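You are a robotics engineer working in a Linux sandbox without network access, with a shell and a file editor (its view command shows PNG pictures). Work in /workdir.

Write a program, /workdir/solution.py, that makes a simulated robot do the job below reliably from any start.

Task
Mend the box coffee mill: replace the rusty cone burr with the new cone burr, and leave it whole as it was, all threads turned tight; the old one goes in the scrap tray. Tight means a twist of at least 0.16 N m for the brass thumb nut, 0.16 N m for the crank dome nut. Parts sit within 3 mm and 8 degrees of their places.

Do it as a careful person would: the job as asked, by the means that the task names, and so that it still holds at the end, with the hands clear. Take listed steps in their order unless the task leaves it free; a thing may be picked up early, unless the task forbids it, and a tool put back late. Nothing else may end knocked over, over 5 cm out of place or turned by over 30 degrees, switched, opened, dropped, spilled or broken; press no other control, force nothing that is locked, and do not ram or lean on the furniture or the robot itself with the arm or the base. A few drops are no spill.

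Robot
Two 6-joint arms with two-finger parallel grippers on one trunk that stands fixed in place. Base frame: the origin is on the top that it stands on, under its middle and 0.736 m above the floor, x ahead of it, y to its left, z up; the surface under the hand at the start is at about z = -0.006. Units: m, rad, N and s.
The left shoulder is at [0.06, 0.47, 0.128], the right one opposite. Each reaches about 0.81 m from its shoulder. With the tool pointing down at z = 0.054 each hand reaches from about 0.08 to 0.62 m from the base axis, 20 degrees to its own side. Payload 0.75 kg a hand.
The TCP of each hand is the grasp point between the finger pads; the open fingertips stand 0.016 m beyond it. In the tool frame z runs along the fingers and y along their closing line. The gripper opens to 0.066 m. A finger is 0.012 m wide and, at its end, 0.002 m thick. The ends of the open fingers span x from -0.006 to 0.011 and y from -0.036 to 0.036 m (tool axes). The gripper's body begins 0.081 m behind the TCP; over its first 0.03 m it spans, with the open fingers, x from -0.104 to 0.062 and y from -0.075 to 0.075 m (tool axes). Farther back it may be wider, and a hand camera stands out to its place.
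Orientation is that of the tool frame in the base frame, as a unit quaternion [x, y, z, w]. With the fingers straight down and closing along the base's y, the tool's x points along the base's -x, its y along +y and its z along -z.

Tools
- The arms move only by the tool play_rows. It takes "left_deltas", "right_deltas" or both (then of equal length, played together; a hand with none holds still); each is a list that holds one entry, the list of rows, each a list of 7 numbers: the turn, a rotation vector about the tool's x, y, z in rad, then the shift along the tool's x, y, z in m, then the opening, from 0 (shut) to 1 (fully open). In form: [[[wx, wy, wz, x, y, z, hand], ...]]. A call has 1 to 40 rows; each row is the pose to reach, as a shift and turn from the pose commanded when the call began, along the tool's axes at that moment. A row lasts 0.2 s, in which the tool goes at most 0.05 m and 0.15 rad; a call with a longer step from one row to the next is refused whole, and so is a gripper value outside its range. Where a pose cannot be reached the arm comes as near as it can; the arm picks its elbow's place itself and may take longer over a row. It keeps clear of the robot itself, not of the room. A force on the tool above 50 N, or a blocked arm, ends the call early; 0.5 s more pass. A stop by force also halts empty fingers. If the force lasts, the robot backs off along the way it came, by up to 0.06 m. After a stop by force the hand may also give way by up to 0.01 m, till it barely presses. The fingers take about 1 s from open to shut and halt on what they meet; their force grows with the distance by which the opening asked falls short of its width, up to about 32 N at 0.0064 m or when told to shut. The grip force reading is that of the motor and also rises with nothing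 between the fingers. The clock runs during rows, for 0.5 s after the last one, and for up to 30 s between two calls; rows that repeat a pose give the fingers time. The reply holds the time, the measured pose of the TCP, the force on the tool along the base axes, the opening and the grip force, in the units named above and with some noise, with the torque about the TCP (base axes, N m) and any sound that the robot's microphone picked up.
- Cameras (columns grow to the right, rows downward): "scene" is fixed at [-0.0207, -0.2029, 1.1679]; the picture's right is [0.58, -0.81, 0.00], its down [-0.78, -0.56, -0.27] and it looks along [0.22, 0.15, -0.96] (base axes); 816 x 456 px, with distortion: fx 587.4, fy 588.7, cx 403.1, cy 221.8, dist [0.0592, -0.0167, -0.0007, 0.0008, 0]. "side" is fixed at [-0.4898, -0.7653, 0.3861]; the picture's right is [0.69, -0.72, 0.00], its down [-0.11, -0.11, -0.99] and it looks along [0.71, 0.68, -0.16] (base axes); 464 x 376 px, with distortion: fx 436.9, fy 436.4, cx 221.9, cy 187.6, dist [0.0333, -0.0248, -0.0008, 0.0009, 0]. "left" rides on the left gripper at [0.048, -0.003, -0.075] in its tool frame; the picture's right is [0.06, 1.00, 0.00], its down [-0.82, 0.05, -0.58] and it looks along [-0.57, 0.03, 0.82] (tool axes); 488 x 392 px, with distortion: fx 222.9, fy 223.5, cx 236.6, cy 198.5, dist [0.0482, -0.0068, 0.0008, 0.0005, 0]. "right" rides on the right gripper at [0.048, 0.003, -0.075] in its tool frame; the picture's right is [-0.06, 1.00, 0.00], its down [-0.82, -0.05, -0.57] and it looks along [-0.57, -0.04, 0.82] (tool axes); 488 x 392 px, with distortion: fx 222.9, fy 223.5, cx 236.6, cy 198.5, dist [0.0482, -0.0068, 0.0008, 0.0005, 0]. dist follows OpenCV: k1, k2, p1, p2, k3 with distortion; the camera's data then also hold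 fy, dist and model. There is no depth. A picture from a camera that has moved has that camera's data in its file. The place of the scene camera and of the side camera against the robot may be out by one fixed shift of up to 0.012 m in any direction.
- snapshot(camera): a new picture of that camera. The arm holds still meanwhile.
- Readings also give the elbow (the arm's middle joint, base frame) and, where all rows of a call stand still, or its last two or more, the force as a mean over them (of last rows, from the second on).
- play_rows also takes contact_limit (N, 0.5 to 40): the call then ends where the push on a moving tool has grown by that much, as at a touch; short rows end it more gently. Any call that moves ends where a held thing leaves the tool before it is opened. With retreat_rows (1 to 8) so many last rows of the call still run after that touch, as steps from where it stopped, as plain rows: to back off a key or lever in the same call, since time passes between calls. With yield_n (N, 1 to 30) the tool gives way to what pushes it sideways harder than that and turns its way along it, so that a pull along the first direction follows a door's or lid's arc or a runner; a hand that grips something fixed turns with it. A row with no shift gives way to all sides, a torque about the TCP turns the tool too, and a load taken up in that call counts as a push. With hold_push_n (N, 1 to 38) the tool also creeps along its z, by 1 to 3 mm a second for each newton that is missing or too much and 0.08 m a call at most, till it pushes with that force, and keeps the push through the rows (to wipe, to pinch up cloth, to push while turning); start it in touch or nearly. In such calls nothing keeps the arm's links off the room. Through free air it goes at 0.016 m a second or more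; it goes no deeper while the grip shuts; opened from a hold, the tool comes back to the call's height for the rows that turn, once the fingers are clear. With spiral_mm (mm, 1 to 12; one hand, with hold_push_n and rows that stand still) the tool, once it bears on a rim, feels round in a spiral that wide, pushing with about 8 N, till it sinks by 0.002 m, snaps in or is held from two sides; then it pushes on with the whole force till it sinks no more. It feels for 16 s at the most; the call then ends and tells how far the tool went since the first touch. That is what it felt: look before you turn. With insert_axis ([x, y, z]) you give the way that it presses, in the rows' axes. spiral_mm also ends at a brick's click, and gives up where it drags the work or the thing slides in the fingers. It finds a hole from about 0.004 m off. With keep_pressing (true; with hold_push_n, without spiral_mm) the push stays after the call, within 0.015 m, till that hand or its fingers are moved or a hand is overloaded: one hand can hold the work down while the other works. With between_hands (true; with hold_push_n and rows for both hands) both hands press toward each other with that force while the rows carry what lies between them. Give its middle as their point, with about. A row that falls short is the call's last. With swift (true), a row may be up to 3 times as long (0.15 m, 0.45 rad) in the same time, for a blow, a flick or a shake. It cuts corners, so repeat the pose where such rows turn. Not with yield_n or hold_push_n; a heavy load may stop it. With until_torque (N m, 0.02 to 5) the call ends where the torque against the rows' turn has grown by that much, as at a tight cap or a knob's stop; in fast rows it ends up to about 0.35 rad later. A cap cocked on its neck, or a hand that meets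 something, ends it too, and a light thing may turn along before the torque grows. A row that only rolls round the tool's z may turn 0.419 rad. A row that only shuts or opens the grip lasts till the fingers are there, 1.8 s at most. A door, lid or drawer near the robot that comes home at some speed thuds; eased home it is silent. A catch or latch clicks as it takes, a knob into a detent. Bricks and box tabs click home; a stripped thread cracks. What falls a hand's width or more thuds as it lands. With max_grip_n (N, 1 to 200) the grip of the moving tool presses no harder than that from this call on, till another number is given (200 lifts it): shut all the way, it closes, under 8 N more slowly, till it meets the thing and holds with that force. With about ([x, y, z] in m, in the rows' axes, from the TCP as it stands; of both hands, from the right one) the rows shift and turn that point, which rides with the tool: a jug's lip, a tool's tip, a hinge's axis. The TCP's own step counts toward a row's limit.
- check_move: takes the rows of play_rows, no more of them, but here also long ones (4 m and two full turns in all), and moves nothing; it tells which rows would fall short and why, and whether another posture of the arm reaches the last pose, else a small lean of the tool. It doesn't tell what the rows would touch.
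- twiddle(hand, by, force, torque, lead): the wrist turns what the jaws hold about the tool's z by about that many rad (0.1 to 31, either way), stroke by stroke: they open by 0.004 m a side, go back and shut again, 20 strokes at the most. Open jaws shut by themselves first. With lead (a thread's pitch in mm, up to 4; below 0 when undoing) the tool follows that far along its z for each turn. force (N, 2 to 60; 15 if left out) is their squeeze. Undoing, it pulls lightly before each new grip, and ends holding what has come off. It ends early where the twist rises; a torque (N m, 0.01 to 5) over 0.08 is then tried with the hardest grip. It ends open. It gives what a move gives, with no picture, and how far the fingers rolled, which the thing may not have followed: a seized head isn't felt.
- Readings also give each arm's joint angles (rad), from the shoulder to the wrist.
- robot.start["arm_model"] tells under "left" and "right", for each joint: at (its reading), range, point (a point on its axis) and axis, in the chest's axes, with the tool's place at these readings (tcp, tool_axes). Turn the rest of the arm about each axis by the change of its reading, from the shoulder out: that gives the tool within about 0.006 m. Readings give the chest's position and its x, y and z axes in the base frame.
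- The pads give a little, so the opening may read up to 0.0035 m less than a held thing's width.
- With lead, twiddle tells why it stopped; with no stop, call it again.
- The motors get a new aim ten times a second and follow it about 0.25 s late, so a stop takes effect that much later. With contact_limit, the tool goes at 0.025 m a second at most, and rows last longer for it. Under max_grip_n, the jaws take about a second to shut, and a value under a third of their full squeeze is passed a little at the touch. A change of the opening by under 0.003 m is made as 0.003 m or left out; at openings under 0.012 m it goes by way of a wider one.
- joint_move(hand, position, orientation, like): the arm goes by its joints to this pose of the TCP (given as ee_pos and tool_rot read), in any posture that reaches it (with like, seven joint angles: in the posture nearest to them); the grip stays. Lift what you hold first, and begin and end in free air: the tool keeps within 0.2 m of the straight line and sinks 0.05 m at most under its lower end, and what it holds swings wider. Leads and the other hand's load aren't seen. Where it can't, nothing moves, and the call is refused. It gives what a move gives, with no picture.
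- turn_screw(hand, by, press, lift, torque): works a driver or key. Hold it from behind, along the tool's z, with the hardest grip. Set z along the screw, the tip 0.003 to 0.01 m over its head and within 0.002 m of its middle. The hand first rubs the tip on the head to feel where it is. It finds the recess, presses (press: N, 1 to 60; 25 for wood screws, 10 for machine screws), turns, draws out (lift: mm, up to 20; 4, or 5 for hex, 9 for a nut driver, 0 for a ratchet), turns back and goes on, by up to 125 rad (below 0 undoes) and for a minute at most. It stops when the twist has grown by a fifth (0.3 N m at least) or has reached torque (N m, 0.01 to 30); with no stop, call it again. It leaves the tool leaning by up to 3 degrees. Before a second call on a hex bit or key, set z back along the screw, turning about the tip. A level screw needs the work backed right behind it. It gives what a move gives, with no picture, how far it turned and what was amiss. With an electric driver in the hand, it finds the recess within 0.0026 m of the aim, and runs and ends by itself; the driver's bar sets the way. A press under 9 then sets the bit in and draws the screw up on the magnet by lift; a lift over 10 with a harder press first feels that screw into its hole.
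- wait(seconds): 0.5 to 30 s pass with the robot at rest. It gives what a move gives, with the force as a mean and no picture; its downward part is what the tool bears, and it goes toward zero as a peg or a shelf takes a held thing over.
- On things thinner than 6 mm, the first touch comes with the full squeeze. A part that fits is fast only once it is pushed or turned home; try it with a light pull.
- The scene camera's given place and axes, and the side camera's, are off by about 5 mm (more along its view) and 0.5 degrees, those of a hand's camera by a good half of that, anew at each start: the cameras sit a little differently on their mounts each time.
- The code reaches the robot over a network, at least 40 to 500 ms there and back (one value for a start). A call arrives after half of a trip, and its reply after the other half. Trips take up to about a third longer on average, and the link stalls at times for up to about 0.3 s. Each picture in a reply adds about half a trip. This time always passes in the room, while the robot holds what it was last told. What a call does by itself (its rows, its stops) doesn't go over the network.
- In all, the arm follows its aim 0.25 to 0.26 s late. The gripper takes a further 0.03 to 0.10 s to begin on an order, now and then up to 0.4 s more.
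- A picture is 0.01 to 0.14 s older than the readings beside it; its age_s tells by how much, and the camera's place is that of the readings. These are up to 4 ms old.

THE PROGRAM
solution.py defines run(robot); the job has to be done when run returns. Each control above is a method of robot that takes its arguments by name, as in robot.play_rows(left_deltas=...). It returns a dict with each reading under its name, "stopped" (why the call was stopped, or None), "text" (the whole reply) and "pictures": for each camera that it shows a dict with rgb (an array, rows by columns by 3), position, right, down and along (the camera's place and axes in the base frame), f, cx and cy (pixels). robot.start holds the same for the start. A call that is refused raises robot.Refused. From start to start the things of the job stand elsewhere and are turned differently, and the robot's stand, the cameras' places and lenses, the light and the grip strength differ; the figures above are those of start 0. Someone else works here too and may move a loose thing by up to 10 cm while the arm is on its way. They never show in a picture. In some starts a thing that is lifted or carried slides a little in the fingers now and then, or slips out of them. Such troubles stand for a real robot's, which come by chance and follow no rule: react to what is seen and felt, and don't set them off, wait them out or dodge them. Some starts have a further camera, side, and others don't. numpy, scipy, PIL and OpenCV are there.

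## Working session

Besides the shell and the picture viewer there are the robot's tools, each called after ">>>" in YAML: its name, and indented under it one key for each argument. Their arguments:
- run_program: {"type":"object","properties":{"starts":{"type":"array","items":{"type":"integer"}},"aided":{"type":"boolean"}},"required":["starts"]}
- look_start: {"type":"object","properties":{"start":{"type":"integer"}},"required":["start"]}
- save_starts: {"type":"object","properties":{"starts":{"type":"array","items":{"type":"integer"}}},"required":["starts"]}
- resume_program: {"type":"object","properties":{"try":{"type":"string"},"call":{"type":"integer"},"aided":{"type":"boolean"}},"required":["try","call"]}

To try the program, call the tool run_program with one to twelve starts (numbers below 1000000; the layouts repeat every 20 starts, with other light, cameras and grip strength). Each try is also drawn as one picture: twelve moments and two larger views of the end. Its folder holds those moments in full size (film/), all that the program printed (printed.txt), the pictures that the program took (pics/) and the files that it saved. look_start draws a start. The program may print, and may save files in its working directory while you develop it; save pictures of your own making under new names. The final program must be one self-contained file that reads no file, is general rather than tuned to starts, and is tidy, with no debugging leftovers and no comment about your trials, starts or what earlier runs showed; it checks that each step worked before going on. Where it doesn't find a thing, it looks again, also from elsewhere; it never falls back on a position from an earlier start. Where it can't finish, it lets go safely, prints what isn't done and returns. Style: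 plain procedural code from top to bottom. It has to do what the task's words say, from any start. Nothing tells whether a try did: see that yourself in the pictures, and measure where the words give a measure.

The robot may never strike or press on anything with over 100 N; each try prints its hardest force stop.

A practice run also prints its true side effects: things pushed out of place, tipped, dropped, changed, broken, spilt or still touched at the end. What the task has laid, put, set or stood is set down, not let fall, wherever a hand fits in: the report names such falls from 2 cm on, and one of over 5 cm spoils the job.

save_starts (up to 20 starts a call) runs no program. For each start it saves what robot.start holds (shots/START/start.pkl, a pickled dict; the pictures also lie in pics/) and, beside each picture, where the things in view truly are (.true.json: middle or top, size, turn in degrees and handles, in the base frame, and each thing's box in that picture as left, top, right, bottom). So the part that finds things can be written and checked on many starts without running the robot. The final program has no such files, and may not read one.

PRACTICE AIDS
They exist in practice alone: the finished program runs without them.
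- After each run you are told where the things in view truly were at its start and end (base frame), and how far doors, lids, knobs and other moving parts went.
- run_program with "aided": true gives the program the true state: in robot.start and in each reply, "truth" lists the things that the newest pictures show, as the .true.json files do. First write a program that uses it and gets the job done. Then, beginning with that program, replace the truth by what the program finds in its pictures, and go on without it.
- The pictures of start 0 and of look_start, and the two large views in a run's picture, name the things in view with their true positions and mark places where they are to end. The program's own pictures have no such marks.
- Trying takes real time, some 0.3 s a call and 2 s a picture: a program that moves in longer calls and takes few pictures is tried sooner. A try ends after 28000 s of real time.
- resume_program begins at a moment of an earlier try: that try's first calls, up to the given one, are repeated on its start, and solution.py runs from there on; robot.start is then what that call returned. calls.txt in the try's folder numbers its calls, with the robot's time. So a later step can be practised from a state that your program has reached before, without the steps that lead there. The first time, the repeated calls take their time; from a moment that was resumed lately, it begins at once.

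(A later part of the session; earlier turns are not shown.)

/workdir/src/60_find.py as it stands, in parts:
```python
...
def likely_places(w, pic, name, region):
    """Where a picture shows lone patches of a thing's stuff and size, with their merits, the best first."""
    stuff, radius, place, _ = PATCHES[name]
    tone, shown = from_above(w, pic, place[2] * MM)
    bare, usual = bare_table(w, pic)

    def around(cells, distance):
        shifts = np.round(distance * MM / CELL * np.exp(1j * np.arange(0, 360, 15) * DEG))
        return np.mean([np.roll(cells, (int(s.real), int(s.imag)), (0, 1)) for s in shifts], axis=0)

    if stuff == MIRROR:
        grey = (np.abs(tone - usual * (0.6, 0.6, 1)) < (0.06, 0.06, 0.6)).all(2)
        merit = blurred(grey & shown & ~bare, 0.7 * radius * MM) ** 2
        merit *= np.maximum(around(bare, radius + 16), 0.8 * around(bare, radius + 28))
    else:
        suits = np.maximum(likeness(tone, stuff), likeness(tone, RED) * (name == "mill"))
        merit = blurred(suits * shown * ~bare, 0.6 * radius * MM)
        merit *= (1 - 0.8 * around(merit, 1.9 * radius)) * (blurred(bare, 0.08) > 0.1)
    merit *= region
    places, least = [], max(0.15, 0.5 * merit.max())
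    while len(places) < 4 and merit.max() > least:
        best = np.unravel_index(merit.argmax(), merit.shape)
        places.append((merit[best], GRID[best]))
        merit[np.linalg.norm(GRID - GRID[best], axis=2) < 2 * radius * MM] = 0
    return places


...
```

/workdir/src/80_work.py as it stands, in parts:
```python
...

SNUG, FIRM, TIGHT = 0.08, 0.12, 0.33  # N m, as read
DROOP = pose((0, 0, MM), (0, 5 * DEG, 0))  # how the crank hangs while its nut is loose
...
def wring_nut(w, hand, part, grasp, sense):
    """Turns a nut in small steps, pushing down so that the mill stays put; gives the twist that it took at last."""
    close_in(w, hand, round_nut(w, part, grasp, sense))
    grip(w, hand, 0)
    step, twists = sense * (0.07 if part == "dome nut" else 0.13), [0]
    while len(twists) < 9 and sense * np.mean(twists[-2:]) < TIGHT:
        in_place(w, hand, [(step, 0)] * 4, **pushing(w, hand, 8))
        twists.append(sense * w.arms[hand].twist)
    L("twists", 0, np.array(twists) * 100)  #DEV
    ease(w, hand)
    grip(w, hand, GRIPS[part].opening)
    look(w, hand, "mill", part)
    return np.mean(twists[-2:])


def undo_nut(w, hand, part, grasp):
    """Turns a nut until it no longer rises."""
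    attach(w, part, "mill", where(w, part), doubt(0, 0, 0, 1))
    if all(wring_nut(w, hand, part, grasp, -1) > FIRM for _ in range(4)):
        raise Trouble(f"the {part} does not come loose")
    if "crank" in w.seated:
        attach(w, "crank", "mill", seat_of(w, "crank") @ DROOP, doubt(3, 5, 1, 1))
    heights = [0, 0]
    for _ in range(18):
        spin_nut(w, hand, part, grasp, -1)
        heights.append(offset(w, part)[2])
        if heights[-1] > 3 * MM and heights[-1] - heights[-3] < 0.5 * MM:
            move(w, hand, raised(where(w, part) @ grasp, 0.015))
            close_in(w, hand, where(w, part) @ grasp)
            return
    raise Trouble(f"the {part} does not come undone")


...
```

```bash
cd /workdir; ls runs | tail -5; grep -E "twists|TROUBLE" runs/032_start9/printed.txt | cut -c1-200 | head -40; cat dev/e18.py; cat tmp/sum.sh; cat dev/hooks.py | head -80
```

```text
031_start19
031_start4
031_start8
031_start9
032_start9
def recheck(w, part):
    overview(w)
    hand, grasp = choose_grip(w, part, "table")
    reach_for(w, hand, part, grasp)
    L("RECHECK", part)
    wring_nut(w, hand, part, grasp, 1)
    wring_nut(w, hand, part, grasp, -1)
STEPS += [("recheck", recheck, part) for part in NUTS]
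#!/bin/bash
# sum.sh 031
for d in /workdir/runs/$1_*; do echo "== $(basename $d) $(tail -1 $d/log.txt | cut -c1-26) $(grep -c 'out of reach' $d/log.txt) oor; plans $(grep '] plan' $d/log.txt | sed 's/.* \([lr]\)[a-z]* cost \([0-9inf]*\).* lean \([0-9]*\) .*/\1\2\/\3/; s/\/0$//' | tr '\n' ' ')"
grep TROUBLE $d/log.txt | sed "s/ [0-9]*s\] TROUBLE//; s/'attempt', //; s/'//g" | cut -c1-170
awk '/>> (get_past_ledge|feel_for_pin)/{printf " | %s:", $6} /BEAR/{printf "b"} /spiral_mm/{printf "s"} />> do_up_nut/{u=1} />> (undo_nut|screw_on|fit_part)/{u=0} /RECHECK/{u=1;printf " | RE"} u&&/until_torque/{printf (/stopped/?"!":".")} u&&/twists/{sub(/.*twists/,""); gsub(/\.[0-9]*/,""); gsub(/ +/," "); sub(/\[ ?0 /,"["); sub(/ \]/,"]"); printf "%s",$0}' $d/log.txt; echo; done

# ======================= DEV HOOKS
import os as _os, pickle as _pk, time as _tm, traceback as _tb
np.set_printoptions(suppress=True, linewidth=200, precision=1)
_D = SimpleNamespace(f=None, n=0, t=0, truth={}, w=None, pic=None, rec=None)
def L(*a):
    print(f"[{_D.n} {_D.t:.0f}s]", *a, file=_D.f, flush=True)
_NM = {"mill": "box coffee mill", "rusty burr": "rusty cone burr", "new burr": "new cone burr", "ring burr": "ring burr", "hopper": "bean hopper", "near thumb nut": "brass thumb nut", "far thumb nut": "brass thumb nut", "crank": "mill crank", "dome nut": "crank dome nut", "tray": "scrap tray"}
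_CE = {"mill": (0, 0, 94.2), "rusty burr": (0, 0, 15.5), "new burr": (0, 0, 15.5), "ring burr": (0, 0, 11), "hopper": (0, 0, 33.2), "near thumb nut": (0, 0, 7), "far thumb nut": (0, 0, 7), "crank": (45.5, 0, 19.5), "dome nut": (0, 0, 9.25), "tray": (0, 0, 13.5)}
def fmt(T):
    return f"{T[:3,3]*1000} yaw {yaw_of(T)/DEG:.1f} lean {T[:2,2]/DEG}" + (" FLIP" if T[2,2] < 0 else "")
def tru(w, name):
    c = _D.truth.get(_NM.get(name))
    if not c or name not in w.parent: return ""
    p = apply(where(w, name), np.array(_CE[name]) * MM * w.scale)
    t = min(c, key=lambda t: np.linalg.norm(t["centre"] - p))
    return f"| est-true {(p - t['centre'])*1000} tyaw {t['yaw']} ttilt {t['tilt']}"
class _Rob:
    def __init__(s, r):
        s.r = r; s.start = r.start; s.Refused = r.Refused; s.note(r.start)
    def note(s, rep):
        new = {}
        for t in rep.get("truth") or []: new.setdefault(t["name"], []).append(t)
        if new: _D.truth = new
        _D.t = rep.get("time_s", _D.t)
    def __getattr__(s, k):
        def call(**a):
            try: rep = getattr(s.r, k)(**a)
            except s.r.Refused as e:
                L("REFUSED", k, e); raise
            _D.n += 1; s.note(rep)
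            _pk.dump((k, a, {x: (y if x != "pictures" else {c: {**p, "rgb": cv2.imencode(".png", p["rgb"], [cv2.IMWRITE_PNG_COMPRESSION, 1])[1]} for c, p in y.items()}) for x, y in rep.items()}), _D.rec); _D.rec.flush()
            if k != "snapshot":
                h = a.get("hand") or ("right" if "right_deltas" in a else "left")
                ex = {x: y for x, y in rep.items() if y and not x.startswith(("left_", "right_", "chest", "stops so far", "time_s", "text", "truth", "pictures")) and "joints allow" not in x}
                rows = a.get(h + "_deltas", [[]])[0]
                L("  .", k, h[0], len(rows), np.array(rows[-1][:6]) * [57.3, 57.3, 57.3, 1e3, 1e3, 1e3] if rows else "", {x: y for x, y in a.items() if "deltas" not in x and x != "hand"} or "", "p", np.array(rep.get(h + "_ee_pos", [0])) * 1000, "F", rep.get(h + "_ft_force"), "Tz", rep.get(h + "_ft_torque", [0])[-1], "w", rep.get(h + "_gripper_width"), "q6", rep.get(h + "_joint angles", [0])[-1], "!" + str(ex)[:150] if ex else "")
            return rep
        return call
def _flush():
    pic = _D.pic
    if pic is None: return
    im = cv2.resize((255 * (pic["rgb"][..., ::-1] / 255.) ** .7).astype(np.uint8), None, fx=2, fy=2, interpolation=cv2.INTER_CUBIC)
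    for P, hit in pic.get("marks", [])[-4:]:
        for p, h in zip(project(pic, P), hit):
            cv2.circle(im, (int(p[0] * 2 + 1), int(p[1] * 2 + 1)), 1, (0, 255, 0) if h > .25 else (255, 0, 255), -1)
    cv2.imwrite(f"ov/{pic['n']:04d}_{pic['camera'][0]}.jpg", im, [cv2.IMWRITE_JPEG_QUALITY, 88]); _D.pic = None
_snapshot = snapshot
def snapshot(w, camera):
    _flush(); _D.w = w; pic = _snapshot(w, camera); pic["n"] = _D.n; _D.pic = pic
    _pk.dump({k: v for k, v in vars(w).items() if k not in ("robot", "room", "to_unknown", "to_tall", "by_wall")}, open(f"st/{_D.n:04d}.pkl", "wb"))
    return pic
def _tracked(w, pic, name, fits, jumped, ok):
    f = fits[int(jumped)]; st = f.update[2]
    rel = f"rel {twist(inv(seat_of(w, name)) @ upright((0, 0, 0), 0) @ where(w, name))[2]/DEG:.1f}d {offset(w, name) * 1000} tilt {tilt_of(where(w, name))/DEG:.1f}" if name in SEATS and "mill" in w.parent and np.hypot(*offset(w, name)[:2]) < 0.03 else fmt(where(w, name))
    L("see" if w is _D.w else "guess", pic["camera"][0], name, "OK" if ok else "NO", f"JUMP({fits[0].share:.2f})" * int(jumped), f"{f.share:.2f} chi {np.sqrt(st@np.linalg.solve(f.update[1], st)):.1f}", st * [57.3, 57.3, 57.3, 1e3, 1e3, 1e3] if jumped else "", rel, f"s {w.scale:.3f}" if name == "mill" else "", tru(w, name))
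def _wrap(name):
    fn = globals().get(name)
    if fn is None: return
    def g(w, *a, **k):
        L(">>", name, *[x for x in a if isinstance(x, (str, float, int))]); r = fn(w, *a, **k)
        if name == "calibrate_camera": L("<<", r)
        return r
    globals()[name] = g
for _n in "calibrate_camera survey find put_aside scrap fit_part screw_on find_again clear_hands take_hold undo_nut do_up_nut wring_nut feel_for_pin lift_off set_down slide_on get_past_ledge let_go recover".split(): _wrap(_n)
STEPS = [(a, globals()[b.__name__], c) for a, b, c in STEPS]
def load_world(robot, path):
    w = SimpleNamespace(**_pk.load(open(path, "rb"))); w.robot = robot
    m = _os.path.dirname(path) + "/map.pkl"
    if _os.path.exists(m): w.room, w.to_unknown, w.to_tall, w.by_wall = (*_pk.load(open(m, "rb")), GRID[..., 0] > 0.6)[:4]; _pk.dump((w.room, w.to_unknown, w.to_tall, w.by_wall), open("st/map.pkl", "wb"))
    _D.w = w; take_readings(w, robot.start); return w
_map_table = map_table
def map_table(w, pic):
    _map_table(w, pic); _pk.dump((w.room, w.to_unknown, w.to_tall, w.by_wall), open("st/map.pkl", "wb"))
_run = run
def run(robot):
    _os.makedirs("ov", exist_ok=True); _os.makedirs("st", exist_ok=True); cv2.setNumThreads(1)
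    _D.f = open("log.txt", "w"); _D.rec = open("rec.pkl", "wb"); _pk.dump(robot.start, _D.rec); t = _tm.time(); c = _tm.process_time()
    try: _run(_Rob(robot))
    except Exception:
```

```bash
cd /workdir; grep -E "twists|TROUBLE|>> wring|hold_push" runs/032_start9/log.txt | cut -c1-190 | head -70; cat dev/e17.py | head -40
```

```text
[1 1479s] >> wring_nut right dome nut 1
[4 1484s]   . play_rows r 4 [0. 0. 4. 0. 0. 0.] {'hold_push_n': 8, 'insert_axis': [-0.004953096121473526, -0.00408469900817639, 0.9999793908240427]} p [178.3 -75.1 190.7] F [2.9, 5.1, 12.2] 
[5 1485s]   . play_rows r 4 [0. 0. 4. 0. 0. 0.] {'hold_push_n': 8, 'insert_axis': [0.00397962941279843, 0.0024017026038598375, 0.9999891971288188]} p [178.3 -75.  190.6] F [2.9, 4.0, 8.6] Tz
[6 1486s]   . play_rows r 4 [0. 0. 4. 0. 0. 0.] {'hold_push_n': 8, 'insert_axis': [0.010714949846028263, 0.00816442391773442, 0.9999092618992428]} p [178.5 -74.8 190.4] F [1.6, 4.0, 11.7] Tz
[7 1488s]   . play_rows r 4 [0. 0. 4. 0. 0. 0.] {'hold_push_n': 8, 'insert_axis': [0.01689418026124946, 0.008953500423650507, 0.999817194042723]} p [178.7 -74.8 190.2] F [2.0, 4.3, 16.0] Tz 
[8 1489s]   . play_rows r 4 [0. 0. 4. 0. 0. 0.] {'hold_push_n': 8, 'insert_axis': [0.018354067405346612, 0.008161021304699461, 0.9997982426174515]} p [178.9 -74.8 190.2] F [1.5, 0.7, 9.3] Tz
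[8 1489s] twists 0 [ 0.  22.  35.9 22.8 33.3 42.9]
[11 1491s] >> wring_nut right dome nut -1
[14 1496s]   . play_rows r 4 [ 0.  0. -4.  0.  0.  0.] {'hold_push_n': 8, 'insert_axis': [0.01884458220630828, -0.008236676648360237, 0.999788497072886]} p [180.3 -76.9 190.7] F [1.0, 2.2, 1
[15 1498s]   . play_rows r 4 [ 0.  0. -4.  0.  0.  0.] {'hold_push_n': 8, 'insert_axis': [0.026599223756221334, -0.020400798540107616, 0.9994379864276185]} p [180.2 -76.8 190.6] F [0.0, 2.0,
[16 1499s]   . play_rows r 4 [ 0.  0. -4.  0.  0.  0.] {'hold_push_n': 8, 'insert_axis': [0.02990130566719401, -0.02137153394834156, 0.9993243564809635]} p [180.2 -76.7 190.6] F [0.4, 1.2, 9
[17 1500s]   . play_rows r 4 [ 0.  0. -4.  0.  0.  0.] {'hold_push_n': 8, 'insert_axis': [0.030939605869800713, -0.02026483537348124, 0.999315804556251]} p [180.2 -76.7 190.7] F [0.8, 3.0, 1
[18 1502s]   . play_rows r 4 [ 0.  0. -4.  0.  0.  0.] {'hold_push_n': 8, 'insert_axis': [0.031855736032759215, -0.019239226186892035, 0.9993072922067269]} p [180.1 -76.6 190.7] F [0.9, 1.6,
[19 1503s]   . play_rows r 4 [ 0.  0. -4.  0.  0.  0.] {'hold_push_n': 8, 'insert_axis': [0.032660094057993146, -0.018182389922324033, 0.9993011152564755]} p [180.1 -76.5 190.7] F [0.3, -0.6
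[20 1504s]   . play_rows r 4 [ 0.  0. -4.  0.  0.  0.] {'hold_push_n': 8, 'insert_axis': [0.03528432503223092, -0.016735964962483457, 0.9992371709878464]} p [180.  -76.5 190.6] F [1.3, -0.6,
[21 1506s]   . play_rows r 4 [ 0.  0. -4.  0.  0.  0.] {'hold_push_n': 8, 'insert_axis': [0.03713575433370172, -0.013435612383980559, 0.9992199057614568]} p [180.  -76.4 190.6] F [1.5, 0.0, 
[21 1506s] twists 0 [ 0.  36.1 28.8 24.8 12.8 10.1  9.2  9.1  6.3]
[24 1508s] >> wring_nut right dome nut 1
[28 1514s]   . play_rows r 4 [0. 0. 4. 0. 0. 0.] {'hold_push_n': 8, 'insert_axis': [-0.003987155433377863, -0.0024624802792013695, 0.9999890193309245]} p [179.5 -75.9 190. ] F [1.2, 2.2, 12.
[29 1515s]   . play_rows r 4 [0. 0. 4. 0. 0. 0.] {'hold_push_n': 8, 'insert_axis': [0.004115393385272398, 0.0024206080360091083, 0.9999886020320535]} p [179.4 -75.9 190. ] F [-0.1, 1.5, 8.8]
[30 1516s]   . play_rows r 4 [0. 0. 4. 0. 0. 0.] {'hold_push_n': 8, 'insert_axis': [0.00563151128623018, 0.004895739246118291, 0.9999721585213593]} p [179.4 -75.9 190. ] F [2.0, 3.9, 12.6] T
[31 1518s]   . play_rows r 4 [0. 0. 4. 0. 0. 0.] {'hold_push_n': 8, 'insert_axis': [0.01153043314788219, 0.005863844576759331, 0.9999163287186595]} p [179.4 -76.  189.9] F [0.4, 0.8, 18.6] T
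[32 1519s]   . play_rows r 4 [0. 0. 4. 0. 0. 0.] {'hold_push_n': 8, 'insert_axis': [0.01882640728740287, 0.007859127938875313, 0.9997918785910839]} p [179.4 -76.  189.9] F [-1.2, -3.3, 9.7] 
[33 1520s]   . play_rows r 4 [0. 0. 4. 0. 0. 0.] {'hold_push_n': 8, 'insert_axis': [0.01900165856426039, 0.008298972159916816, 0.9997850089058626]} p [179.4 -76.  189.9] F [-1.4, -2.0, 13.3]
[34 1522s]   . play_rows r 4 [0. 0. 4. 0. 0. 0.] {'hold_push_n': 8, 'insert_axis': [0.02061962425420548, 0.0071309982736749555, 0.9997619616484897]} p [179.4 -76.  189.8] F [0.0, -2.3, 11.2]
[35 1523s]   . play_rows r 4 [0. 0. 4. 0. 0. 0.] {'hold_push_n': 8, 'insert_axis': [0.020559552105900096, 0.004561841134637792, 0.99977822261873]} p [179.3 -76.  189.8] F [0.3, -1.7, 12.7] T
[35 1523s] twists 0 [ 0.   3.9  3.1 11.  11.  21.7 27.7 36.7 43.6]
[38 1525s] >> wring_nut right dome nut 1
[42 1530s]   . play_rows r 4 [0. 0. 4. 0. 0. 0.] {'hold_push_n': 8, 'insert_axis': [-0.010154553706732874, -0.007551243450288206, 0.9999199286749775]} p [178.7 -74.3 190.2] F [1.6, 4.4, 11.1
[43 1531s]   . play_rows r 4 [0. 0. 4. 0. 0. 0.] {'hold_push_n': 8, 'insert_axis': [-0.001624182895673491, -0.0009879793066743612, 0.9999981929617727]} p [178.6 -73.9 190. ] F [1.4, 3.8, 11.
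[44 1533s]   . play_rows r 4 [0. 0. 4. 0. 0. 0.] {'hold_push_n': 8, 'insert_axis': [0.006633446263514113, 0.0035691030713922802, 0.9999716290445116]} p [178.7 -73.7 189.6] F [2.0, 5.9, 13.5]
[45 1534s]   . play_rows r 4 [0. 0. 4. 0. 0. 0.] {'hold_push_n': 8, 'insert_axis': [0.00988530979786559, 0.004424444407150088, 0.999941350751077]} p [178.9 -73.6 189.5] F [1.3, 3.2, 10.3] Tz
[46 1535s]   . play_rows r 4 [0. 0. 4. 0. 0. 0.] {'hold_push_n': 8, 'insert_axis': [0.01301634968658577, 0.002207483636824911, 0.9999128470305948]} p [179.  -73.6 189.2] F [0.6, 0.9, 11.4] T
[47 1537s]   . play_rows r 4 [0. 0. 4. 0. 0. 0.] {'hold_push_n': 8, 'insert_axis': [0.016232314259108115, 0.0024617501525322993, 0.9998652167967338]} p [179.1 -73.6 189.1] F [1.1, 2.3, 15.3]
[48 1538s]   . play_rows r 4 [0. 0. 4. 0. 0. 0.] {'hold_push_n': 8, 'insert_axis': [0.016138585167692367, 0.0030754433019036936, 0.9998650347508315]} p [179.2 -73.6 189.1] F [1.5, 2.0, 11.8]
[49 1539s]   . play_rows r 4 [0. 0. 4. 0. 0. 0.] {'hold_push_n': 8, 'insert_axis': [0.016328990219750334, 0.0034407768657789624, 0.9998607528716001]} p [179.3 -73.6 189.4] F [1.2, 1.2, 9.4] 
[49 1539s] twists 0 [ 0.  35.  39.2 36.  30.2 32.1 49.  56.9 61.7]
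[52 1541s] >> wring_nut right dome nut 1
[56 1547s]   . play_rows r 4 [0. 0. 4. 0. 0. 0.] {'hold_push_n': 8, 'insert_axis': [0.015037762890541755, 0.0033091125046367854, 0.9998814507038718]} p [178.3 -73.8 189.5] F [2.5, 1.3, 11.6]
[57 1548s]   . play_rows r 4 [0. 0. 4. 0. 0. 0.] {'hold_push_n': 8, 'insert_axis': [0.024958463595534032, 0.008241043155721101, 0.999654520473276]} p [178.2 -73.  189.2] F [2.0, 2.8, 12.2] T
[58 1549s]   . play_rows r 4 [0. 0. 4. 0. 0. 0.] {'hold_push_n': 8, 'insert_axis': [0.028111756842530745, 0.011458825837685652, 0.9995391060071878]} p [178.2 -72.5 189.1] F [2.4, 3.2, 12.7] 
[59 1551s]   . play_rows r 4 [0. 0. 4. 0. 0. 0.] {'hold_push_n': 8, 'insert_axis': [0.038523457438987, 0.010311670570058832, 0.9992044899203573]} p [178.6 -72.2 189.4] F [2.9, 3.4, 14.4] Tz 
[60 1552s]   . play_rows r 4 [0. 0. 4. 0. 0. 0.] {'hold_push_n': 8, 'insert_axis': [0.042374726082040015, 0.01232052560342706, 0.9990258191049555]} p [178.9 -72.2 189.2] F [2.7, 2.8, 15.3] T
[61 1553s]   . play_rows r 4 [0. 0. 4. 0. 0. 0.] {'hold_push_n': 8, 'insert_axis': [0.04569180765064728, 0.008636477271626114, 0.9989182498953318]} p [179.1 -72.1 189.1] F [1.4, 0.7, 12.8] T
[62 1555s]   . play_rows r 4 [0. 0. 4. 0. 0. 0.] {'hold_push_n': 8, 'insert_axis': [0.04756183193272278, 0.006163110611509705, 0.998849282029473]} p [179.3 -71.9 188.8] F [2.6, 4.3, 13.0] Tz
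[63 1556s]   . play_rows r 4 [0. 0. 4. 0. 0. 0.] {'hold_push_n': 8, 'insert_axis': [0.047555948354420556, 0.002489106308050214, 0.9988654744888816]} p [179.5 -71.8 188.7] F [1.8, 1.3, 7.6] T
[63 1556s] twists 0 [ 0.  49.7 52.5 49.1 38.6 34.9 30.2 29.9 48.2]
[75 1575s] >> wring_nut left far thumb nut 1
[84 1585s]   . play_rows l 4 [0.  0.  7.4 0.  0.  0. ] {'hold_push_n': 8, 'insert_axis': [-0.02695354504409399, 0.06215610836104923, 0.997702422871151]} p [254.4 -61.6 140.2] F [5.4, -12.8, 
[85 1587s]   . play_rows l 4 [0.  0.  7.4 0.  0.  0. ] {'hold_push_n': 8, 'insert_axis': [-0.024751864833916556, 0.07163303737309473, 0.9971238905692447]} p [254.3 -61.5 140.1] F [2.7, -8.4,
[86 1588s]   . play_rows l 4 [0.  0.  7.4 0.  0.  0. ] {'hold_push_n': 8, 'insert_axis': [-0.015962015950633693, 0.07933745832041482, 0.9967200117154503]} p [254.3 -61.5 140. ] F [4.1, -10.9
[87 1589s]   . play_rows l 4 [0.  0.  7.4 0.  0.  0. ] {'hold_push_n': 8, 'insert_axis': [-0.006164196963662878, 0.08572590295197298, 0.9962996899722807]} p [254.2 -61.5 139.8] F [1.3, -1.3,
[88 1591s]   . play_rows l 4 [0.  0.  7.4 0.  0.  0. ] {'hold_push_n': 8, 'insert_axis': [0.007629240003650075, 0.09005730995899704, 0.9959073629710326]} p [254.2 -61.7 139.7] F [4.0, -9.0, 
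[89 1592s]   . play_rows l 4 [0.  0.  7.4 0.  0.  0. ] {'hold_push_n': 8, 'insert_axis': [0.02192340016872559, 0.09632626837880208, 0.9951083431191086]} p [254.1 -61.7 139.6] F [2.7, -7.6, 1
[90 1593s]   . play_rows l 4 [0.  0.  7.4 0.  0.  0. ] {'hold_push_n': 8, 'insert_axis': [0.03210121503850062, 0.09155320259443157, 0.9952826347765519]} p [254.  -61.8 139.5] F [3.1, -7.1, 1
[91 1595s]   . play_rows l 4 [0.  0.  7.4 0.  0.  0. ] {'hold_push_n': 8, 'insert_axis': [0.045527075807978004, 0.0878230098236712, 0.9950951734954229]} p [253.9 -61.8 139.3] F [1.8, -6.7, 1
[91 1595s] twists 0 [ 0.  26.2 28.4 29.2 45.2 40.6 41.5 45.7 50.6]
[94 1597s] >> wring_nut left far thumb nut 1
[98 1602s]   . play_rows l 4 [0.  0.  7.4 0.  0.  0. ] {'hold_push_n': 8, 'insert_axis': [-0.037208239693927836, 0.10376079201947021, 0.9939060543825919]} p [254.4 -66.4 139.6] F [5.4, -14.5
[99 1604s]   . play_rows l 4 [0.  0.  7.4 0.  0.  0. ] {'hold_push_n': 8, 'insert_axis': [-0.03684682339531947, 0.11700539245609103, 0.9924475047789032]} p [253.9 -66.6 139.5] F [4.5, -11.0,
[100 1605s]   . play_rows l 4 [0.  0.  7.4 0.  0.  0. ] {'hold_push_n': 8, 'insert_axis': [-0.02053610547353772, 0.131319374472639, 0.9911273834679851]} p [253.8 -66.6 139.3] F [3.8, -10.7, 
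[101 1607s]   . play_rows l 4 [0.  0.  7.4 0.  0.  0. ] {'hold_push_n': 8, 'insert_axis': [-0.005302774391547741, 0.13381900587566317, 0.9909916015033639]} p [253.5 -66.7 139.2] F [1.9, -8.2
[102 1608s]   . play_rows l 4 [0.  0.  7.4 0.  0.  0. ] {'hold_push_n': 8, 'insert_axis': [0.009781066145618699, 0.135519883692496, 0.9907263456015631]} p [253.3 -66.7 139.1] F [2.5, -9.8, 1
[103 1609s]   . play_rows l 4 [0.  0.  7.4 0.  0.  0. ] {'hold_push_n': 8, 'insert_axis': [0.029189376896402015, 0.1375265606808839, 0.990067889280168]} p [253.1 -66.8 139. ] F [2.1, -9.0, 1
[104 1611s]   . play_rows l 4 [0.  0.  7.4 0.  0.  0. ] {'hold_push_n': 8, 'insert_axis': [0.04801852108844607, 0.13402696955120688, 0.9898136153162361]} p [252.6 -66.7 138.8] F [-5.1, 10.8,
[105 1612s]   . play_rows l 4 [0.  0.  7.4 0.  0.  0. ] {'hold_push_n': 8, 'insert_axis': [0.06435441380407614, 0.12631848043203953, 0.9899000711815682]} p [251.2 -66.3 138.7] F [-2.1, 2.7, 
[105 1612s] twists 0 [ 0.  37.5 11.5 45.8 54.  52.9 53.9 57.4 54.2]
[108 1614s] >> wring_nut left far thumb nut 1
[112 1620s]   . play_rows l 4 [0.  0.  7.4 0.  0.  0. ] {'hold_push_n': 8, 'insert_axis': [-0.026674534121755227, 0.10123568714874866, 0.9945048038480797]} p [254.7 -71.8 135.4] F [4.8, -16.
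[113 1621s]   . play_rows l 4 [0.  0.  7.4 0.  0.  0. ] {'hold_push_n': 8, 'insert_axis': [-0.02545044786385406, 0.11212358154273233, 0.9933682988527266]} p [254.7 -71.8 135.1] F [5.9, -15.1
def run(robot):
    w = load_world(robot, "/workdir/runs/031_start9/st/0743.pkl")
    part, hand = "dome nut", "right"; grasp = ways_to_grip(w, part)[0]
    look(w, hand, "mill", part)
    wring_nut(w, hand, part, grasp, 1)
    wring_nut(w, hand, part, grasp, -1)
    globals()["TIGHT"] = 0.9
    for _ in range(3): wring_nut(w, hand, part, grasp, 1)
    part = "far thumb nut"
    overview(w)
    hand, grasp = choose_grip(w, part, "table")
    reach_for(w, hand, part, grasp)
    for _ in range(4): wring_nut(w, hand, part, grasp, 1)
    wring_nut(w, hand, part, grasp, -1)
```

```bash
cd /workdir; python3 - <<'E'
import re
p='src/80_work.py'; s=open(p).read()
s=s.replace('SNUG, FIRM, TIGHT = 0.08, 0.12, 0.33  # N m, as read','SNUG, FIRM, STUCK, TIGHT = 0.08, 0.12, 0.19, 0.31  # N m as read, which includes the friction of the wrist')
s=s.replace('''    step, twists = sense * (0.07 if part == "dome nut" else 0.13), [0]
    while len(twists) < 9 and sense * np.mean(twists[-2:]) < TIGHT:''','''    step, twists = sense * (0.07 if part == "dome nut" else 0.13), [0, 0]
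    while len(twists) < 10 and sense * np.mean(twists[-3:]) < TIGHT:''')
s=s.replace('    return np.mean(twists[-2:])','    return np.mean(twists[-3:])')
s=s.replace('grasp, -1) > FIRM for','grasp, -1) > STUCK for')
open(p,'w').write(s)
p='src/60_find.py'; s=open(p).read()
s=s.replace('< (0.06, 0.06, 0.6)).all(2)','< (0.06, 0.08, 0.6)).all(2)')
open(p,'w').write(s)
E
grep -n "def tones" -A8 src/30_fit.py; ./build.sh dev
```

```text
144:def tones(rgb):
145-    total = np.maximum(rgb.sum(-1), 0) + 24
146-    return np.stack([(rgb[..., 0] - rgb[..., 1]) / total, (rgb[..., 1] - rgb[..., 2]) / total, np.log(total)], -1)
147-
148-
149-def likeness(tone, stuff):
150-    """How well tones (0 to 1) suit a stuff."""
151-    misfit = (((tone - TONES[stuff, 0]) / TONES[stuff, 1]) ** 2).sum(-1)
152-    return np.exp(-0.5 * np.maximum(misfit - 3, 0))
1771 solution.py
```

>>> run_program:
  starts: [40,41,42,43,45,46,47,51]
  aided: true

```text
start 40: the program ran to its end; ended at 1643 s after 749 calls; force stops 0; side effects: none; picture: runs/033_start40/film.png
truly, at the start (base frame, m): new cone burr middle [0.144, -0.113, 0.011], turned 177.0 degrees; ring burr middle [0.165, 0.066, 0.107], turned -86.0 degrees; bean hopper middle [0.165, 0.066, 0.127], turned -41.0 degrees; mill crank middle [0.117, 0.063, 0.19], turned -176.0 degrees; brass thumb nut middle [0.105, 0.118, 0.132], turned 177.0 degrees; brass thumb nut middle [0.225, 0.014, 0.132], turned 116.0 degrees; crank dome nut middle [0.165, 0.066, 0.192], turned -86.0 degrees; rusty cone burr middle [0.165, 0.066, 0.112], turned -86.0 degrees; scrap top [0.229, 0.372, -0.002], turned -74.0 degrees; scrap tray middle [0.229, 0.372, 0.008], turned -74.0 degrees; coffee mill leaflet middle [0.426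, -0.227, 0.127], turned -87.0 degrees; box coffee mill middle [0.165, 0.066, 0.094], turned -86.0 degrees; box mill drawer middle [0.15, 0.065, 0.025], slid to 0.0 (shut 0.0, open 0.079); burr card middle [0.174, -0.214, -0.004], turned -86.0 degrees
truly, at the end (base frame, m): new cone burr middle [0.18, 0.05, 0.112], turned -88.0 degrees; ring burr middle [0.18, 0.049, 0.107], turned -88.0 degrees; bean hopper middle [0.18, 0.05, 0.126], turned -43.0 degrees; mill crank middle [0.132, 0.049, 0.19], turned -178.0 degrees; brass thumb nut middle [0.122, 0.105, 0.13], turned 20.0 degrees; brass thumb nut middle [0.238, -0.003, 0.131], turned 134.0 degrees; crank dome nut middle [0.18, 0.051, 0.192], turned 59.0 degrees; rusty cone burr middle [0.227, 0.371, 0.015], turned -1.0 degrees; scrap top [0.229, 0.372, -0.002], turned -74.0 degrees; scrap tray middle [0.229, 0.372, 0.008], turned -74.0 degrees; coffee mill leaflet middle [0.426, -0.227, 0.127], turned -87.0 degrees; burr card middle [0.174, -0.214, -0.004], turned -86.0 degrees
truly, parts that move: box mill drawer slides from 0 (shut) to 79 (open) mm: 0 at the start, 0 to 0 on the way, 0 at the end
The mill is mended.

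start 41: the program ran to its end; ended at 2074 s after 828 calls; force stops 0; side effects: none; picture: runs/033_start41/film.png
truly, at the start (base frame, m): new cone burr middle [0.175, -0.179, 0.014], turned -164.0 degrees; ring burr middle [0.236, -0.037, 0.11], turned -95.0 degrees; bean hopper middle [0.236, -0.037, 0.129], turned -50.0 degrees; mill crank middle [0.188, -0.033, 0.192], turned 175.0 degrees; brass thumb nut middle [0.186, 0.023, 0.135], turned 175.0 degrees; brass thumb nut middle [0.286, -0.098, 0.134], turned -168.0 degrees; crank dome nut middle [0.236, -0.037, 0.194], turned -95.0 degrees; rusty cone burr middle [0.236, -0.037, 0.114], turned -95.0 degrees; scrap top [0.343, 0.215, 0.001], turned -115.0 degrees; box coffee mill middle [0.236, -0.037, 0.096], turned -95.0 degrees; box mill drawer middle [0.221, -0.036, 0.028], slid to 0.0 (shut 0.0, open 0.079); burr card middle [0.2, -0.315, -0.001], turned -95.0 degrees; coffee mill leaflet middle [0.462, -0.353, 0.136], turned -99.0 degrees; scrap tray middle [0.343, 0.215, 0.011], turned -115.0 degrees
truly, at the end (base frame, m): new cone burr middle [0.244, -0.037, 0.114], turned -8.0 degrees; ring burr middle [0.244, -0.038, 0.11], turned -98.0 degrees; bean hopper middle [0.244, -0.038, 0.129], turned -53.0 degrees; mill crank middle [0.197, -0.03, 0.192], turned 171.0 degrees; brass thumb nut middle [0.196, 0.025, 0.132], turned 148.0 degrees; brass thumb nut middle [0.291, -0.1, 0.133], turned -15.0 degrees; crank dome nut middle [0.243, -0.037, 0.194], turned 158.0 degrees; rusty cone burr middle [0.343, 0.212, 0.018], turned -175.0 degrees; scrap top [0.344, 0.214, 0.001], turned -115.0 degrees; coffee mill leaflet middle [0.462, -0.353, 0.136], turned -99.0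 degrees; burr card middle [0.2, -0.315, -0.001], turned -95.0 degrees; scrap tray middle [0.344, 0.214, 0.011], turned -115.0 degrees
truly, parts that move: box mill drawer slides from 0 (shut) to 79 (open) mm: 0 at the start, 0 to 0 on the way, 0 at the end
Trouble: the near thumb nut has slipped out of the fingers
Trouble: the new burr is not where it was expected
The mill is mended.

start 42: the program ran to its end; ended at 1829 s after 822 calls; force stops 0; side effects: none; picture: runs/033_start42/film.png
truly, at the start (base frame, m): new cone burr middle [0.304, -0.19, 0.006], turned 173.0 degrees; ring burr middle [0.21, -0.039, 0.094], turned -91.0 degrees; bean hopper middle [0.21, -0.039, 0.112], turned -46.0 degrees; mill crank middle [0.166, -0.039, 0.17], turned 179.0 degrees; brass thumb nut middle [0.16, 0.013, 0.118], turned -58.0 degrees; brass thumb nut middle [0.261, -0.091, 0.117], turned -76.0 degrees; crank dome nut middle [0.21, -0.039, 0.172], turned -91.0 degrees; rusty cone burr middle [0.21, -0.039, 0.099], turned -91.0 degrees; scrap top [0.239, 0.245, -0.005], turned -112.0 degrees; box coffee mill middle [0.21, -0.039, 0.082], turned -91.0 degrees; box mill drawer middle [0.196, -0.039, 0.019], slid to 0.0 (shut 0.0, open 0.073); coffee mill leaflet middle [0.473, -0.223, 0.133], turned -87.0 degrees; scrap tray middle [0.239, 0.245, 0.006], turned -112.0 degrees; burr card middle [0.196, -0.319, -0.007], turned -91.0 degrees; water flask middle [-0.028, 0.105, 0.03], turned -99.0 degrees
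truly, at the end (base frame, m): new cone burr middle [0.232, -0.029, 0.099], turned 94.0 degrees; ring burr middle [0.232, -0.031, 0.094], turned -90.0 degrees; bean hopper middle [0.231, -0.029, 0.112], turned -41.0 degrees; mill crank middle [0.188, -0.032, 0.17], turned -176.0 degrees; brass thumb nut middle [0.176, 0.019, 0.115], turned 5.0 degrees; brass thumb nut middle [0.286, -0.076, 0.116], turned 21.0 degrees; crank dome nut middle [0.231, -0.029, 0.172], turned 16.0 degrees; rusty cone burr middle [0.238, 0.244, 0.01], turned -57.0 degrees; scrap top [0.239, 0.245, -0.005], turned -112.0 degrees; burr card middle [0.196, -0.319, -0.007], turned -91.0 degrees; scrap tray middle [0.239, 0.245, 0.006], turned -112.0 degrees; coffee mill leaflet middle [0.473, -0.223, 0.133], turned -87.0 degrees
truly, parts that move: box mill drawer slides from 0 (shut) to 73 (open) mm: 0 at the start, 0 to 0 on the way, 0 at the end
Trouble: the ring burr has slipped out of the fingers
Trouble: the hopper is not where it was expected
The mill is mended.

start 43: the program ran to its end; ended at 1759 s after 707 calls; force stops 0; side effects: none; picture: runs/033_start43/film.png
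truly, at the start (base frame, m): new cone burr middle [0.165, -0.258, 0.014], turned -74.0 degrees; ring burr middle [0.17, 0.059, 0.103], turned -99.0 degrees; bean hopper middle [0.17, 0.059, 0.121], turned -54.0 degrees; mill crank middle [0.125, 0.066, 0.182], turned 171.0 degrees; brass thumb nut middle [0.125, 0.12, 0.125], turned 8.0 degrees; brass thumb nut middle [0.215, -0.002, 0.126], turned 1.0 degrees; crank dome nut middle [0.17, 0.059, 0.184], turned -99.0 degrees; rusty cone burr middle [0.17, 0.059, 0.107], turned -99.0 degrees; scrap top [0.21, 0.238, -0.002], turned -94.0 degrees; scrap tray middle [0.21, 0.238, 0.009], turned -94.0 degrees; box coffee mill middle [0.17, 0.059, 0.09], turned -99.0 degrees; box mill drawer middle [0.156, 0.061, 0.023], slid to 0.0 (shut 0.0, open 0.076); coffee mill leaflet middle [0.416, -0.158, 0.126], turned -97.0 degrees; water flask middle [-0.046, 0.233, 0.039], turned -107.0 degrees; burr card middle [0.133, -0.225, -0.004], turned -108.0 degrees
truly, at the end (base frame, m): new cone burr middle [0.185, 0.057, 0.107], turned -100.0 degrees; ring burr middle [0.184, 0.056, 0.102], turned -99.0 degrees; bean hopper middle [0.184, 0.057, 0.121], turned -55.0 degrees; mill crank middle [0.139, 0.065, 0.182], turned 170.0 degrees; brass thumb nut middle [0.14, 0.119, 0.124], turned 155.0 degrees; brass thumb nut middle [0.228, -0.005, 0.125], turned -142.0 degrees; crank dome nut middle [0.184, 0.057, 0.184], turned 56.0 degrees; rusty cone burr middle [0.214, 0.236, 0.014], turned -21.0 degrees; scrap top [0.21, 0.238, -0.002], turned -94.0 degrees; scrap tray middle [0.21, 0.238, 0.009], turned -94.0 degrees; burr card middle [0.133, -0.224, -0.004], turned -108.0 degrees; coffee mill leaflet middle [0.416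, -0.158, 0.126], turned -97.0 degrees
truly, parts that move: box mill drawer slides from 0 (shut) to 76 (open) mm: 0 at the start, 0 to 0 on the way, 0 at the end
The mill is mended.

start 45: the program ran to its end; ended at 1426 s after 746 calls; force stops 0; side effects: none; picture: runs/033_start45/film.png
truly, at the start (base frame, m): new cone burr middle [0.251, -0.35, 0.014], turned -111.0 degrees; ring burr middle [0.183, 0.024, 0.101], turned -80.0 degrees; bean hopper middle [0.183, 0.024, 0.119], turned -35.0 degrees; mill crank middle [0.14, 0.016, 0.176], turned -170.0 degrees; brass thumb nut middle [0.124, 0.065, 0.123], turned 139.0 degrees; brass thumb nut middle [0.242, -0.017, 0.123], turned 2.0 degrees; crank dome nut middle [0.183, 0.024, 0.178], turned -80.0 degrees; rusty cone burr middle [0.183, 0.024, 0.106], turned -80.0 degrees; scrap top [0.025, 0.22, 0.004], turned -70.0 degrees; box coffee mill middle [0.183, 0.024, 0.089], turned -80.0 degrees; coffee mill leaflet middle [0.467, -0.196, 0.142], turned -82.0 degrees; box mill drawer middle [0.169, 0.021, 0.027], slid to 0.0 (shut 0.0, open 0.071); burr card middle [0.224, -0.253, 0.001], turned -80.0 degrees; scrap tray middle [0.025, 0.22, 0.014], turned -70.0 degrees; water flask middle [-0.078, 0.118, 0.038], turned -88.0 degrees
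truly, at the end (base frame, m): new cone burr middle [0.189, 0.006, 0.106], turned 93.0 degrees; ring burr middle [0.189, 0.006, 0.101], turned -87.0 degrees; bean hopper middle [0.189, 0.006, 0.119], turned -42.0 degrees; mill crank middle [0.146, 0.005, 0.176], turned -178.0 degrees; brass thumb nut middle [0.136, 0.055, 0.122], turned -143.0 degrees; brass thumb nut middle [0.241, -0.041, 0.122], turned 100.0 degrees; crank dome nut middle [0.189, 0.007, 0.178], turned 139.0 degrees; rusty cone burr middle [0.027, 0.219, 0.018], turned -128.0 degrees; scrap top [0.025, 0.22, 0.004], turned -70.0 degrees; burr card middle [0.224, -0.253, 0.001], turned -80.0 degrees; coffee mill leaflet middle [0.467, -0.196, 0.142], turned -82.0 degrees; scrap tray middle [0.025, 0.22, 0.014], turned -70.0 degrees
truly, parts that move: box mill drawer slides from 0 (shut) to 71 (open) mm: 0 at the start, 0 to 0 on the way, 0 at the end
The mill is mended.

start 46: the program ran to its end; ended at 1777 s after 824 calls; force stops 0; side effects: none; picture: runs/033_start46/film.png
truly, at the start (base frame, m): new cone burr middle [0.364, 0.114, 0.014], turned -139.0 degrees; ring burr middle [0.176, 0.0, 0.102], turned -81.0 degrees; bean hopper middle [0.176, 0.0, 0.12], turned -36.0 degrees; mill crank middle [0.133, -0.006, 0.178], turned -171.0 degrees; brass thumb nut middle [0.118, 0.043, 0.125], turned -48.0 degrees; brass thumb nut middle [0.234, -0.042, 0.123], turned -81.0 degrees; crank dome nut middle [0.176, 0.0, 0.18], turned -81.0 degrees; rusty cone burr middle [0.176, 0.0, 0.107], turned -81.0 degrees; scrap top [0.233, 0.167, 0.003], turned -90.0 degrees; box coffee mill middle [0.176, 0.0, 0.09], turned -81.0 degrees; scrap tray middle [0.233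, 0.167, 0.013], turned -90.0 degrees; box mill drawer middle [0.162, -0.002, 0.027], slid to 0.0 (shut 0.0, open 0.072); coffee mill leaflet middle [0.464, -0.236, 0.134], turned -94.0 degrees; burr card middle [0.209, -0.278, 0.001], turned -81.0 degrees
truly, at the end (base frame, m): new cone burr middle [0.178, 0.001, 0.107], turned -168.0 degrees; ring burr middle [0.178, 0.002, 0.102], turned -79.0 degrees; bean hopper middle [0.179, 0.001, 0.12], turned -33.0 degrees; mill crank middle [-0.022, -0.169, 0.018], turned 150.0 degrees; brass thumb nut middle [0.118, 0.04, 0.123], turned 127.0 degrees; brass thumb nut middle [0.389, 0.221, 0.006], turned -98.0 degrees; crank dome nut middle [0.358, 0.335, 0.008], turned -44.0 degrees; rusty cone burr middle [0.235, 0.165, 0.018], turned -15.0 degrees; scrap top [0.233, 0.167, 0.003], turned -90.0 degrees; burr card middle [0.209, -0.278, 0.001], turned -81.0 degrees; coffee mill leaflet middle [0.464, -0.236, 0.134], turned -94.0 degrees; scrap tray middle [0.233, 0.167, 0.013], turned -90.0 degrees
truly, parts that move: box mill drawer slides from 0 (shut) to 72 (open) mm: 0 at the start, 0 to 0 on the way, 0 at the end
Trouble: the hopper is not where it was expected
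Trouble: stopped in row 1 (left hand): the held thing left the tool; the commanded pose is now the measured one
Trouble: the near thumb nut is not where it was expected
Trouble: the near thumb nut is nowhere to be seen
Trouble: the near thumb nut is nowhere to be seen
Trouble: the near thumb nut is nowhere to be seen
Trouble: the near thumb nut is nowhere to be seen
Not done: fit the near thumb nut; fit the far thumb nut; fit the crank; fit the dome nut; take the hands away

start 47: the program ran to its end; ended at 1735 s after 824 calls; force stops 0; side effects: none; picture: runs/033_start47/film.png
truly, at the start (base frame, m): new cone burr middle [0.222, -0.187, 0.011], turned -119.0 degrees; ring burr middle [0.247, -0.001, 0.098], turned -104.0 degrees; bean hopper middle [0.247, -0.001, 0.116], turned -59.0 degrees; mill crank middle [0.204, 0.01, 0.173], turned 166.0 degrees; brass thumb nut middle [0.21, 0.061, 0.121], turned 107.0 degrees; brass thumb nut middle [0.283, -0.063, 0.12], turned 91.0 degrees; crank dome nut middle [0.246, -0.001, 0.175], turned -104.0 degrees; rusty cone burr middle [0.247, -0.001, 0.103], turned -104.0 degrees; scrap top [0.281, 0.23, 0.0], turned -133.0 degrees; box coffee mill middle [0.247, -0.001, 0.086], turned -104.0 degrees; coffee mill leaflet middle [0.412, -0.224, 0.129], turned -104.0 degrees; box mill drawer middle [0.233, 0.003, 0.023], slid to 0.0 (shut 0.0, open 0.072); scrap tray middle [0.281, 0.23, 0.011], turned -133.0 degrees; water flask middle [0.049, 0.195, 0.04], turned -113.0 degrees; burr card middle [0.167, -0.269, -0.002], turned -104.0 degrees
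truly, at the end (base frame, m): new cone burr middle [0.24, 0.016, 0.103], turned -33.0 degrees; ring burr middle [0.24, 0.014, 0.098], turned -123.0 degrees; bean hopper middle [0.239, 0.015, 0.115], turned -78.0 degrees; mill crank middle [0.204, 0.039, 0.173], turned 146.0 degrees; brass thumb nut middle [0.224, 0.085, 0.119], turned -31.0 degrees; brass thumb nut middle [0.255, -0.055, 0.119], turned 144.0 degrees; crank dome nut middle [0.24, 0.015, 0.175], turned -11.0 degrees; rusty cone burr middle [0.282, 0.231, 0.015], turned -13.0 degrees; scrap top [0.281, 0.23, 0.0], turned -133.0 degrees; coffee mill leaflet middle [0.412, -0.224, 0.129], turned -104.0 degrees; burr card middle [0.167, -0.269, -0.002], turned -104.0 degrees; scrap tray middle [0.281, 0.23, 0.011], turned -133.0 degrees; water flask middle [0.049, 0.195, 0.04], turned -113.0 degrees
truly, parts that move: box mill drawer slides from 0 (shut) to 72 (open) mm: 0 at the start, 0 to 0 on the way, 0 at the end
The mill is mended.

start 51: the program ran to its end; ended at 1661 s after 833 calls; force stops 0; side effects: none; picture: runs/033_start51/film.png
truly, at the start (base frame, m): new cone burr middle [0.173, -0.213, 0.011], turned 135.0 degrees; ring burr middle [0.207, -0.002, 0.107], turned -82.0 degrees; bean hopper middle [0.207, -0.002, 0.126], turned -37.0 degrees; mill crank middle [0.16, -0.009, 0.189], turned -172.0 degrees; brass thumb nut middle [0.144, 0.045, 0.132], turned 11.0 degrees; brass thumb nut middle [0.27, -0.049, 0.13], turned -82.0 degrees; crank dome nut middle [0.207, -0.002, 0.191], turned -82.0 degrees; rusty cone burr middle [0.207, -0.002, 0.112], turned -82.0 degrees; scrap top [0.162, 0.254, -0.001], turned -96.0 degrees; box coffee mill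 middle [0.207, -0.002, 0.094], turned -82.0 degrees; box mill drawer middle [0.192, -0.004, 0.025], slid to 0.0 (shut 0.0, open 0.078); scrap tray middle [0.162, 0.254, 0.01], turned -96.0 degrees; coffee mill leaflet middle [0.507, -0.26, 0.138], turned -71.0 degrees; burr card middle [0.238, -0.28, -0.003], turned -82.0 degrees
truly, at the end (base frame, m): new cone burr middle [0.184, -0.013, 0.112], turned -90.0 degrees; ring burr middle [0.184, -0.013, 0.107], turned -91.0 degrees; bean hopper middle [0.184, -0.014, 0.126], turned -46.0 degrees; mill crank middle [0.137, -0.013, 0.189], turned 179.0 degrees; brass thumb nut middle [0.13, 0.043, 0.129], turned 72.0 degrees; brass thumb nut middle [0.239, -0.069, 0.13], turned 134.0 degrees; crank dome nut middle [0.184, -0.013, 0.191], turned 75.0 degrees; rusty cone burr middle [0.16, 0.253, 0.016], turned -36.0 degrees; scrap top [0.162, 0.254, -0.001], turned -96.0 degrees; burr card middle [0.238, -0.28, -0.003], turned -82.0 degrees; scrap tray middle [0.162, 0.254, 0.01], turned -96.0 degrees; coffee mill leaflet middle [0.507, -0.26, 0.138], turned -71.0 degrees
truly, parts that move: box mill drawer slides from 0 (shut) to 78 (open) mm: 0 at the start, 0 to 0 on the way, 0 at the end
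The mill is mended.
```

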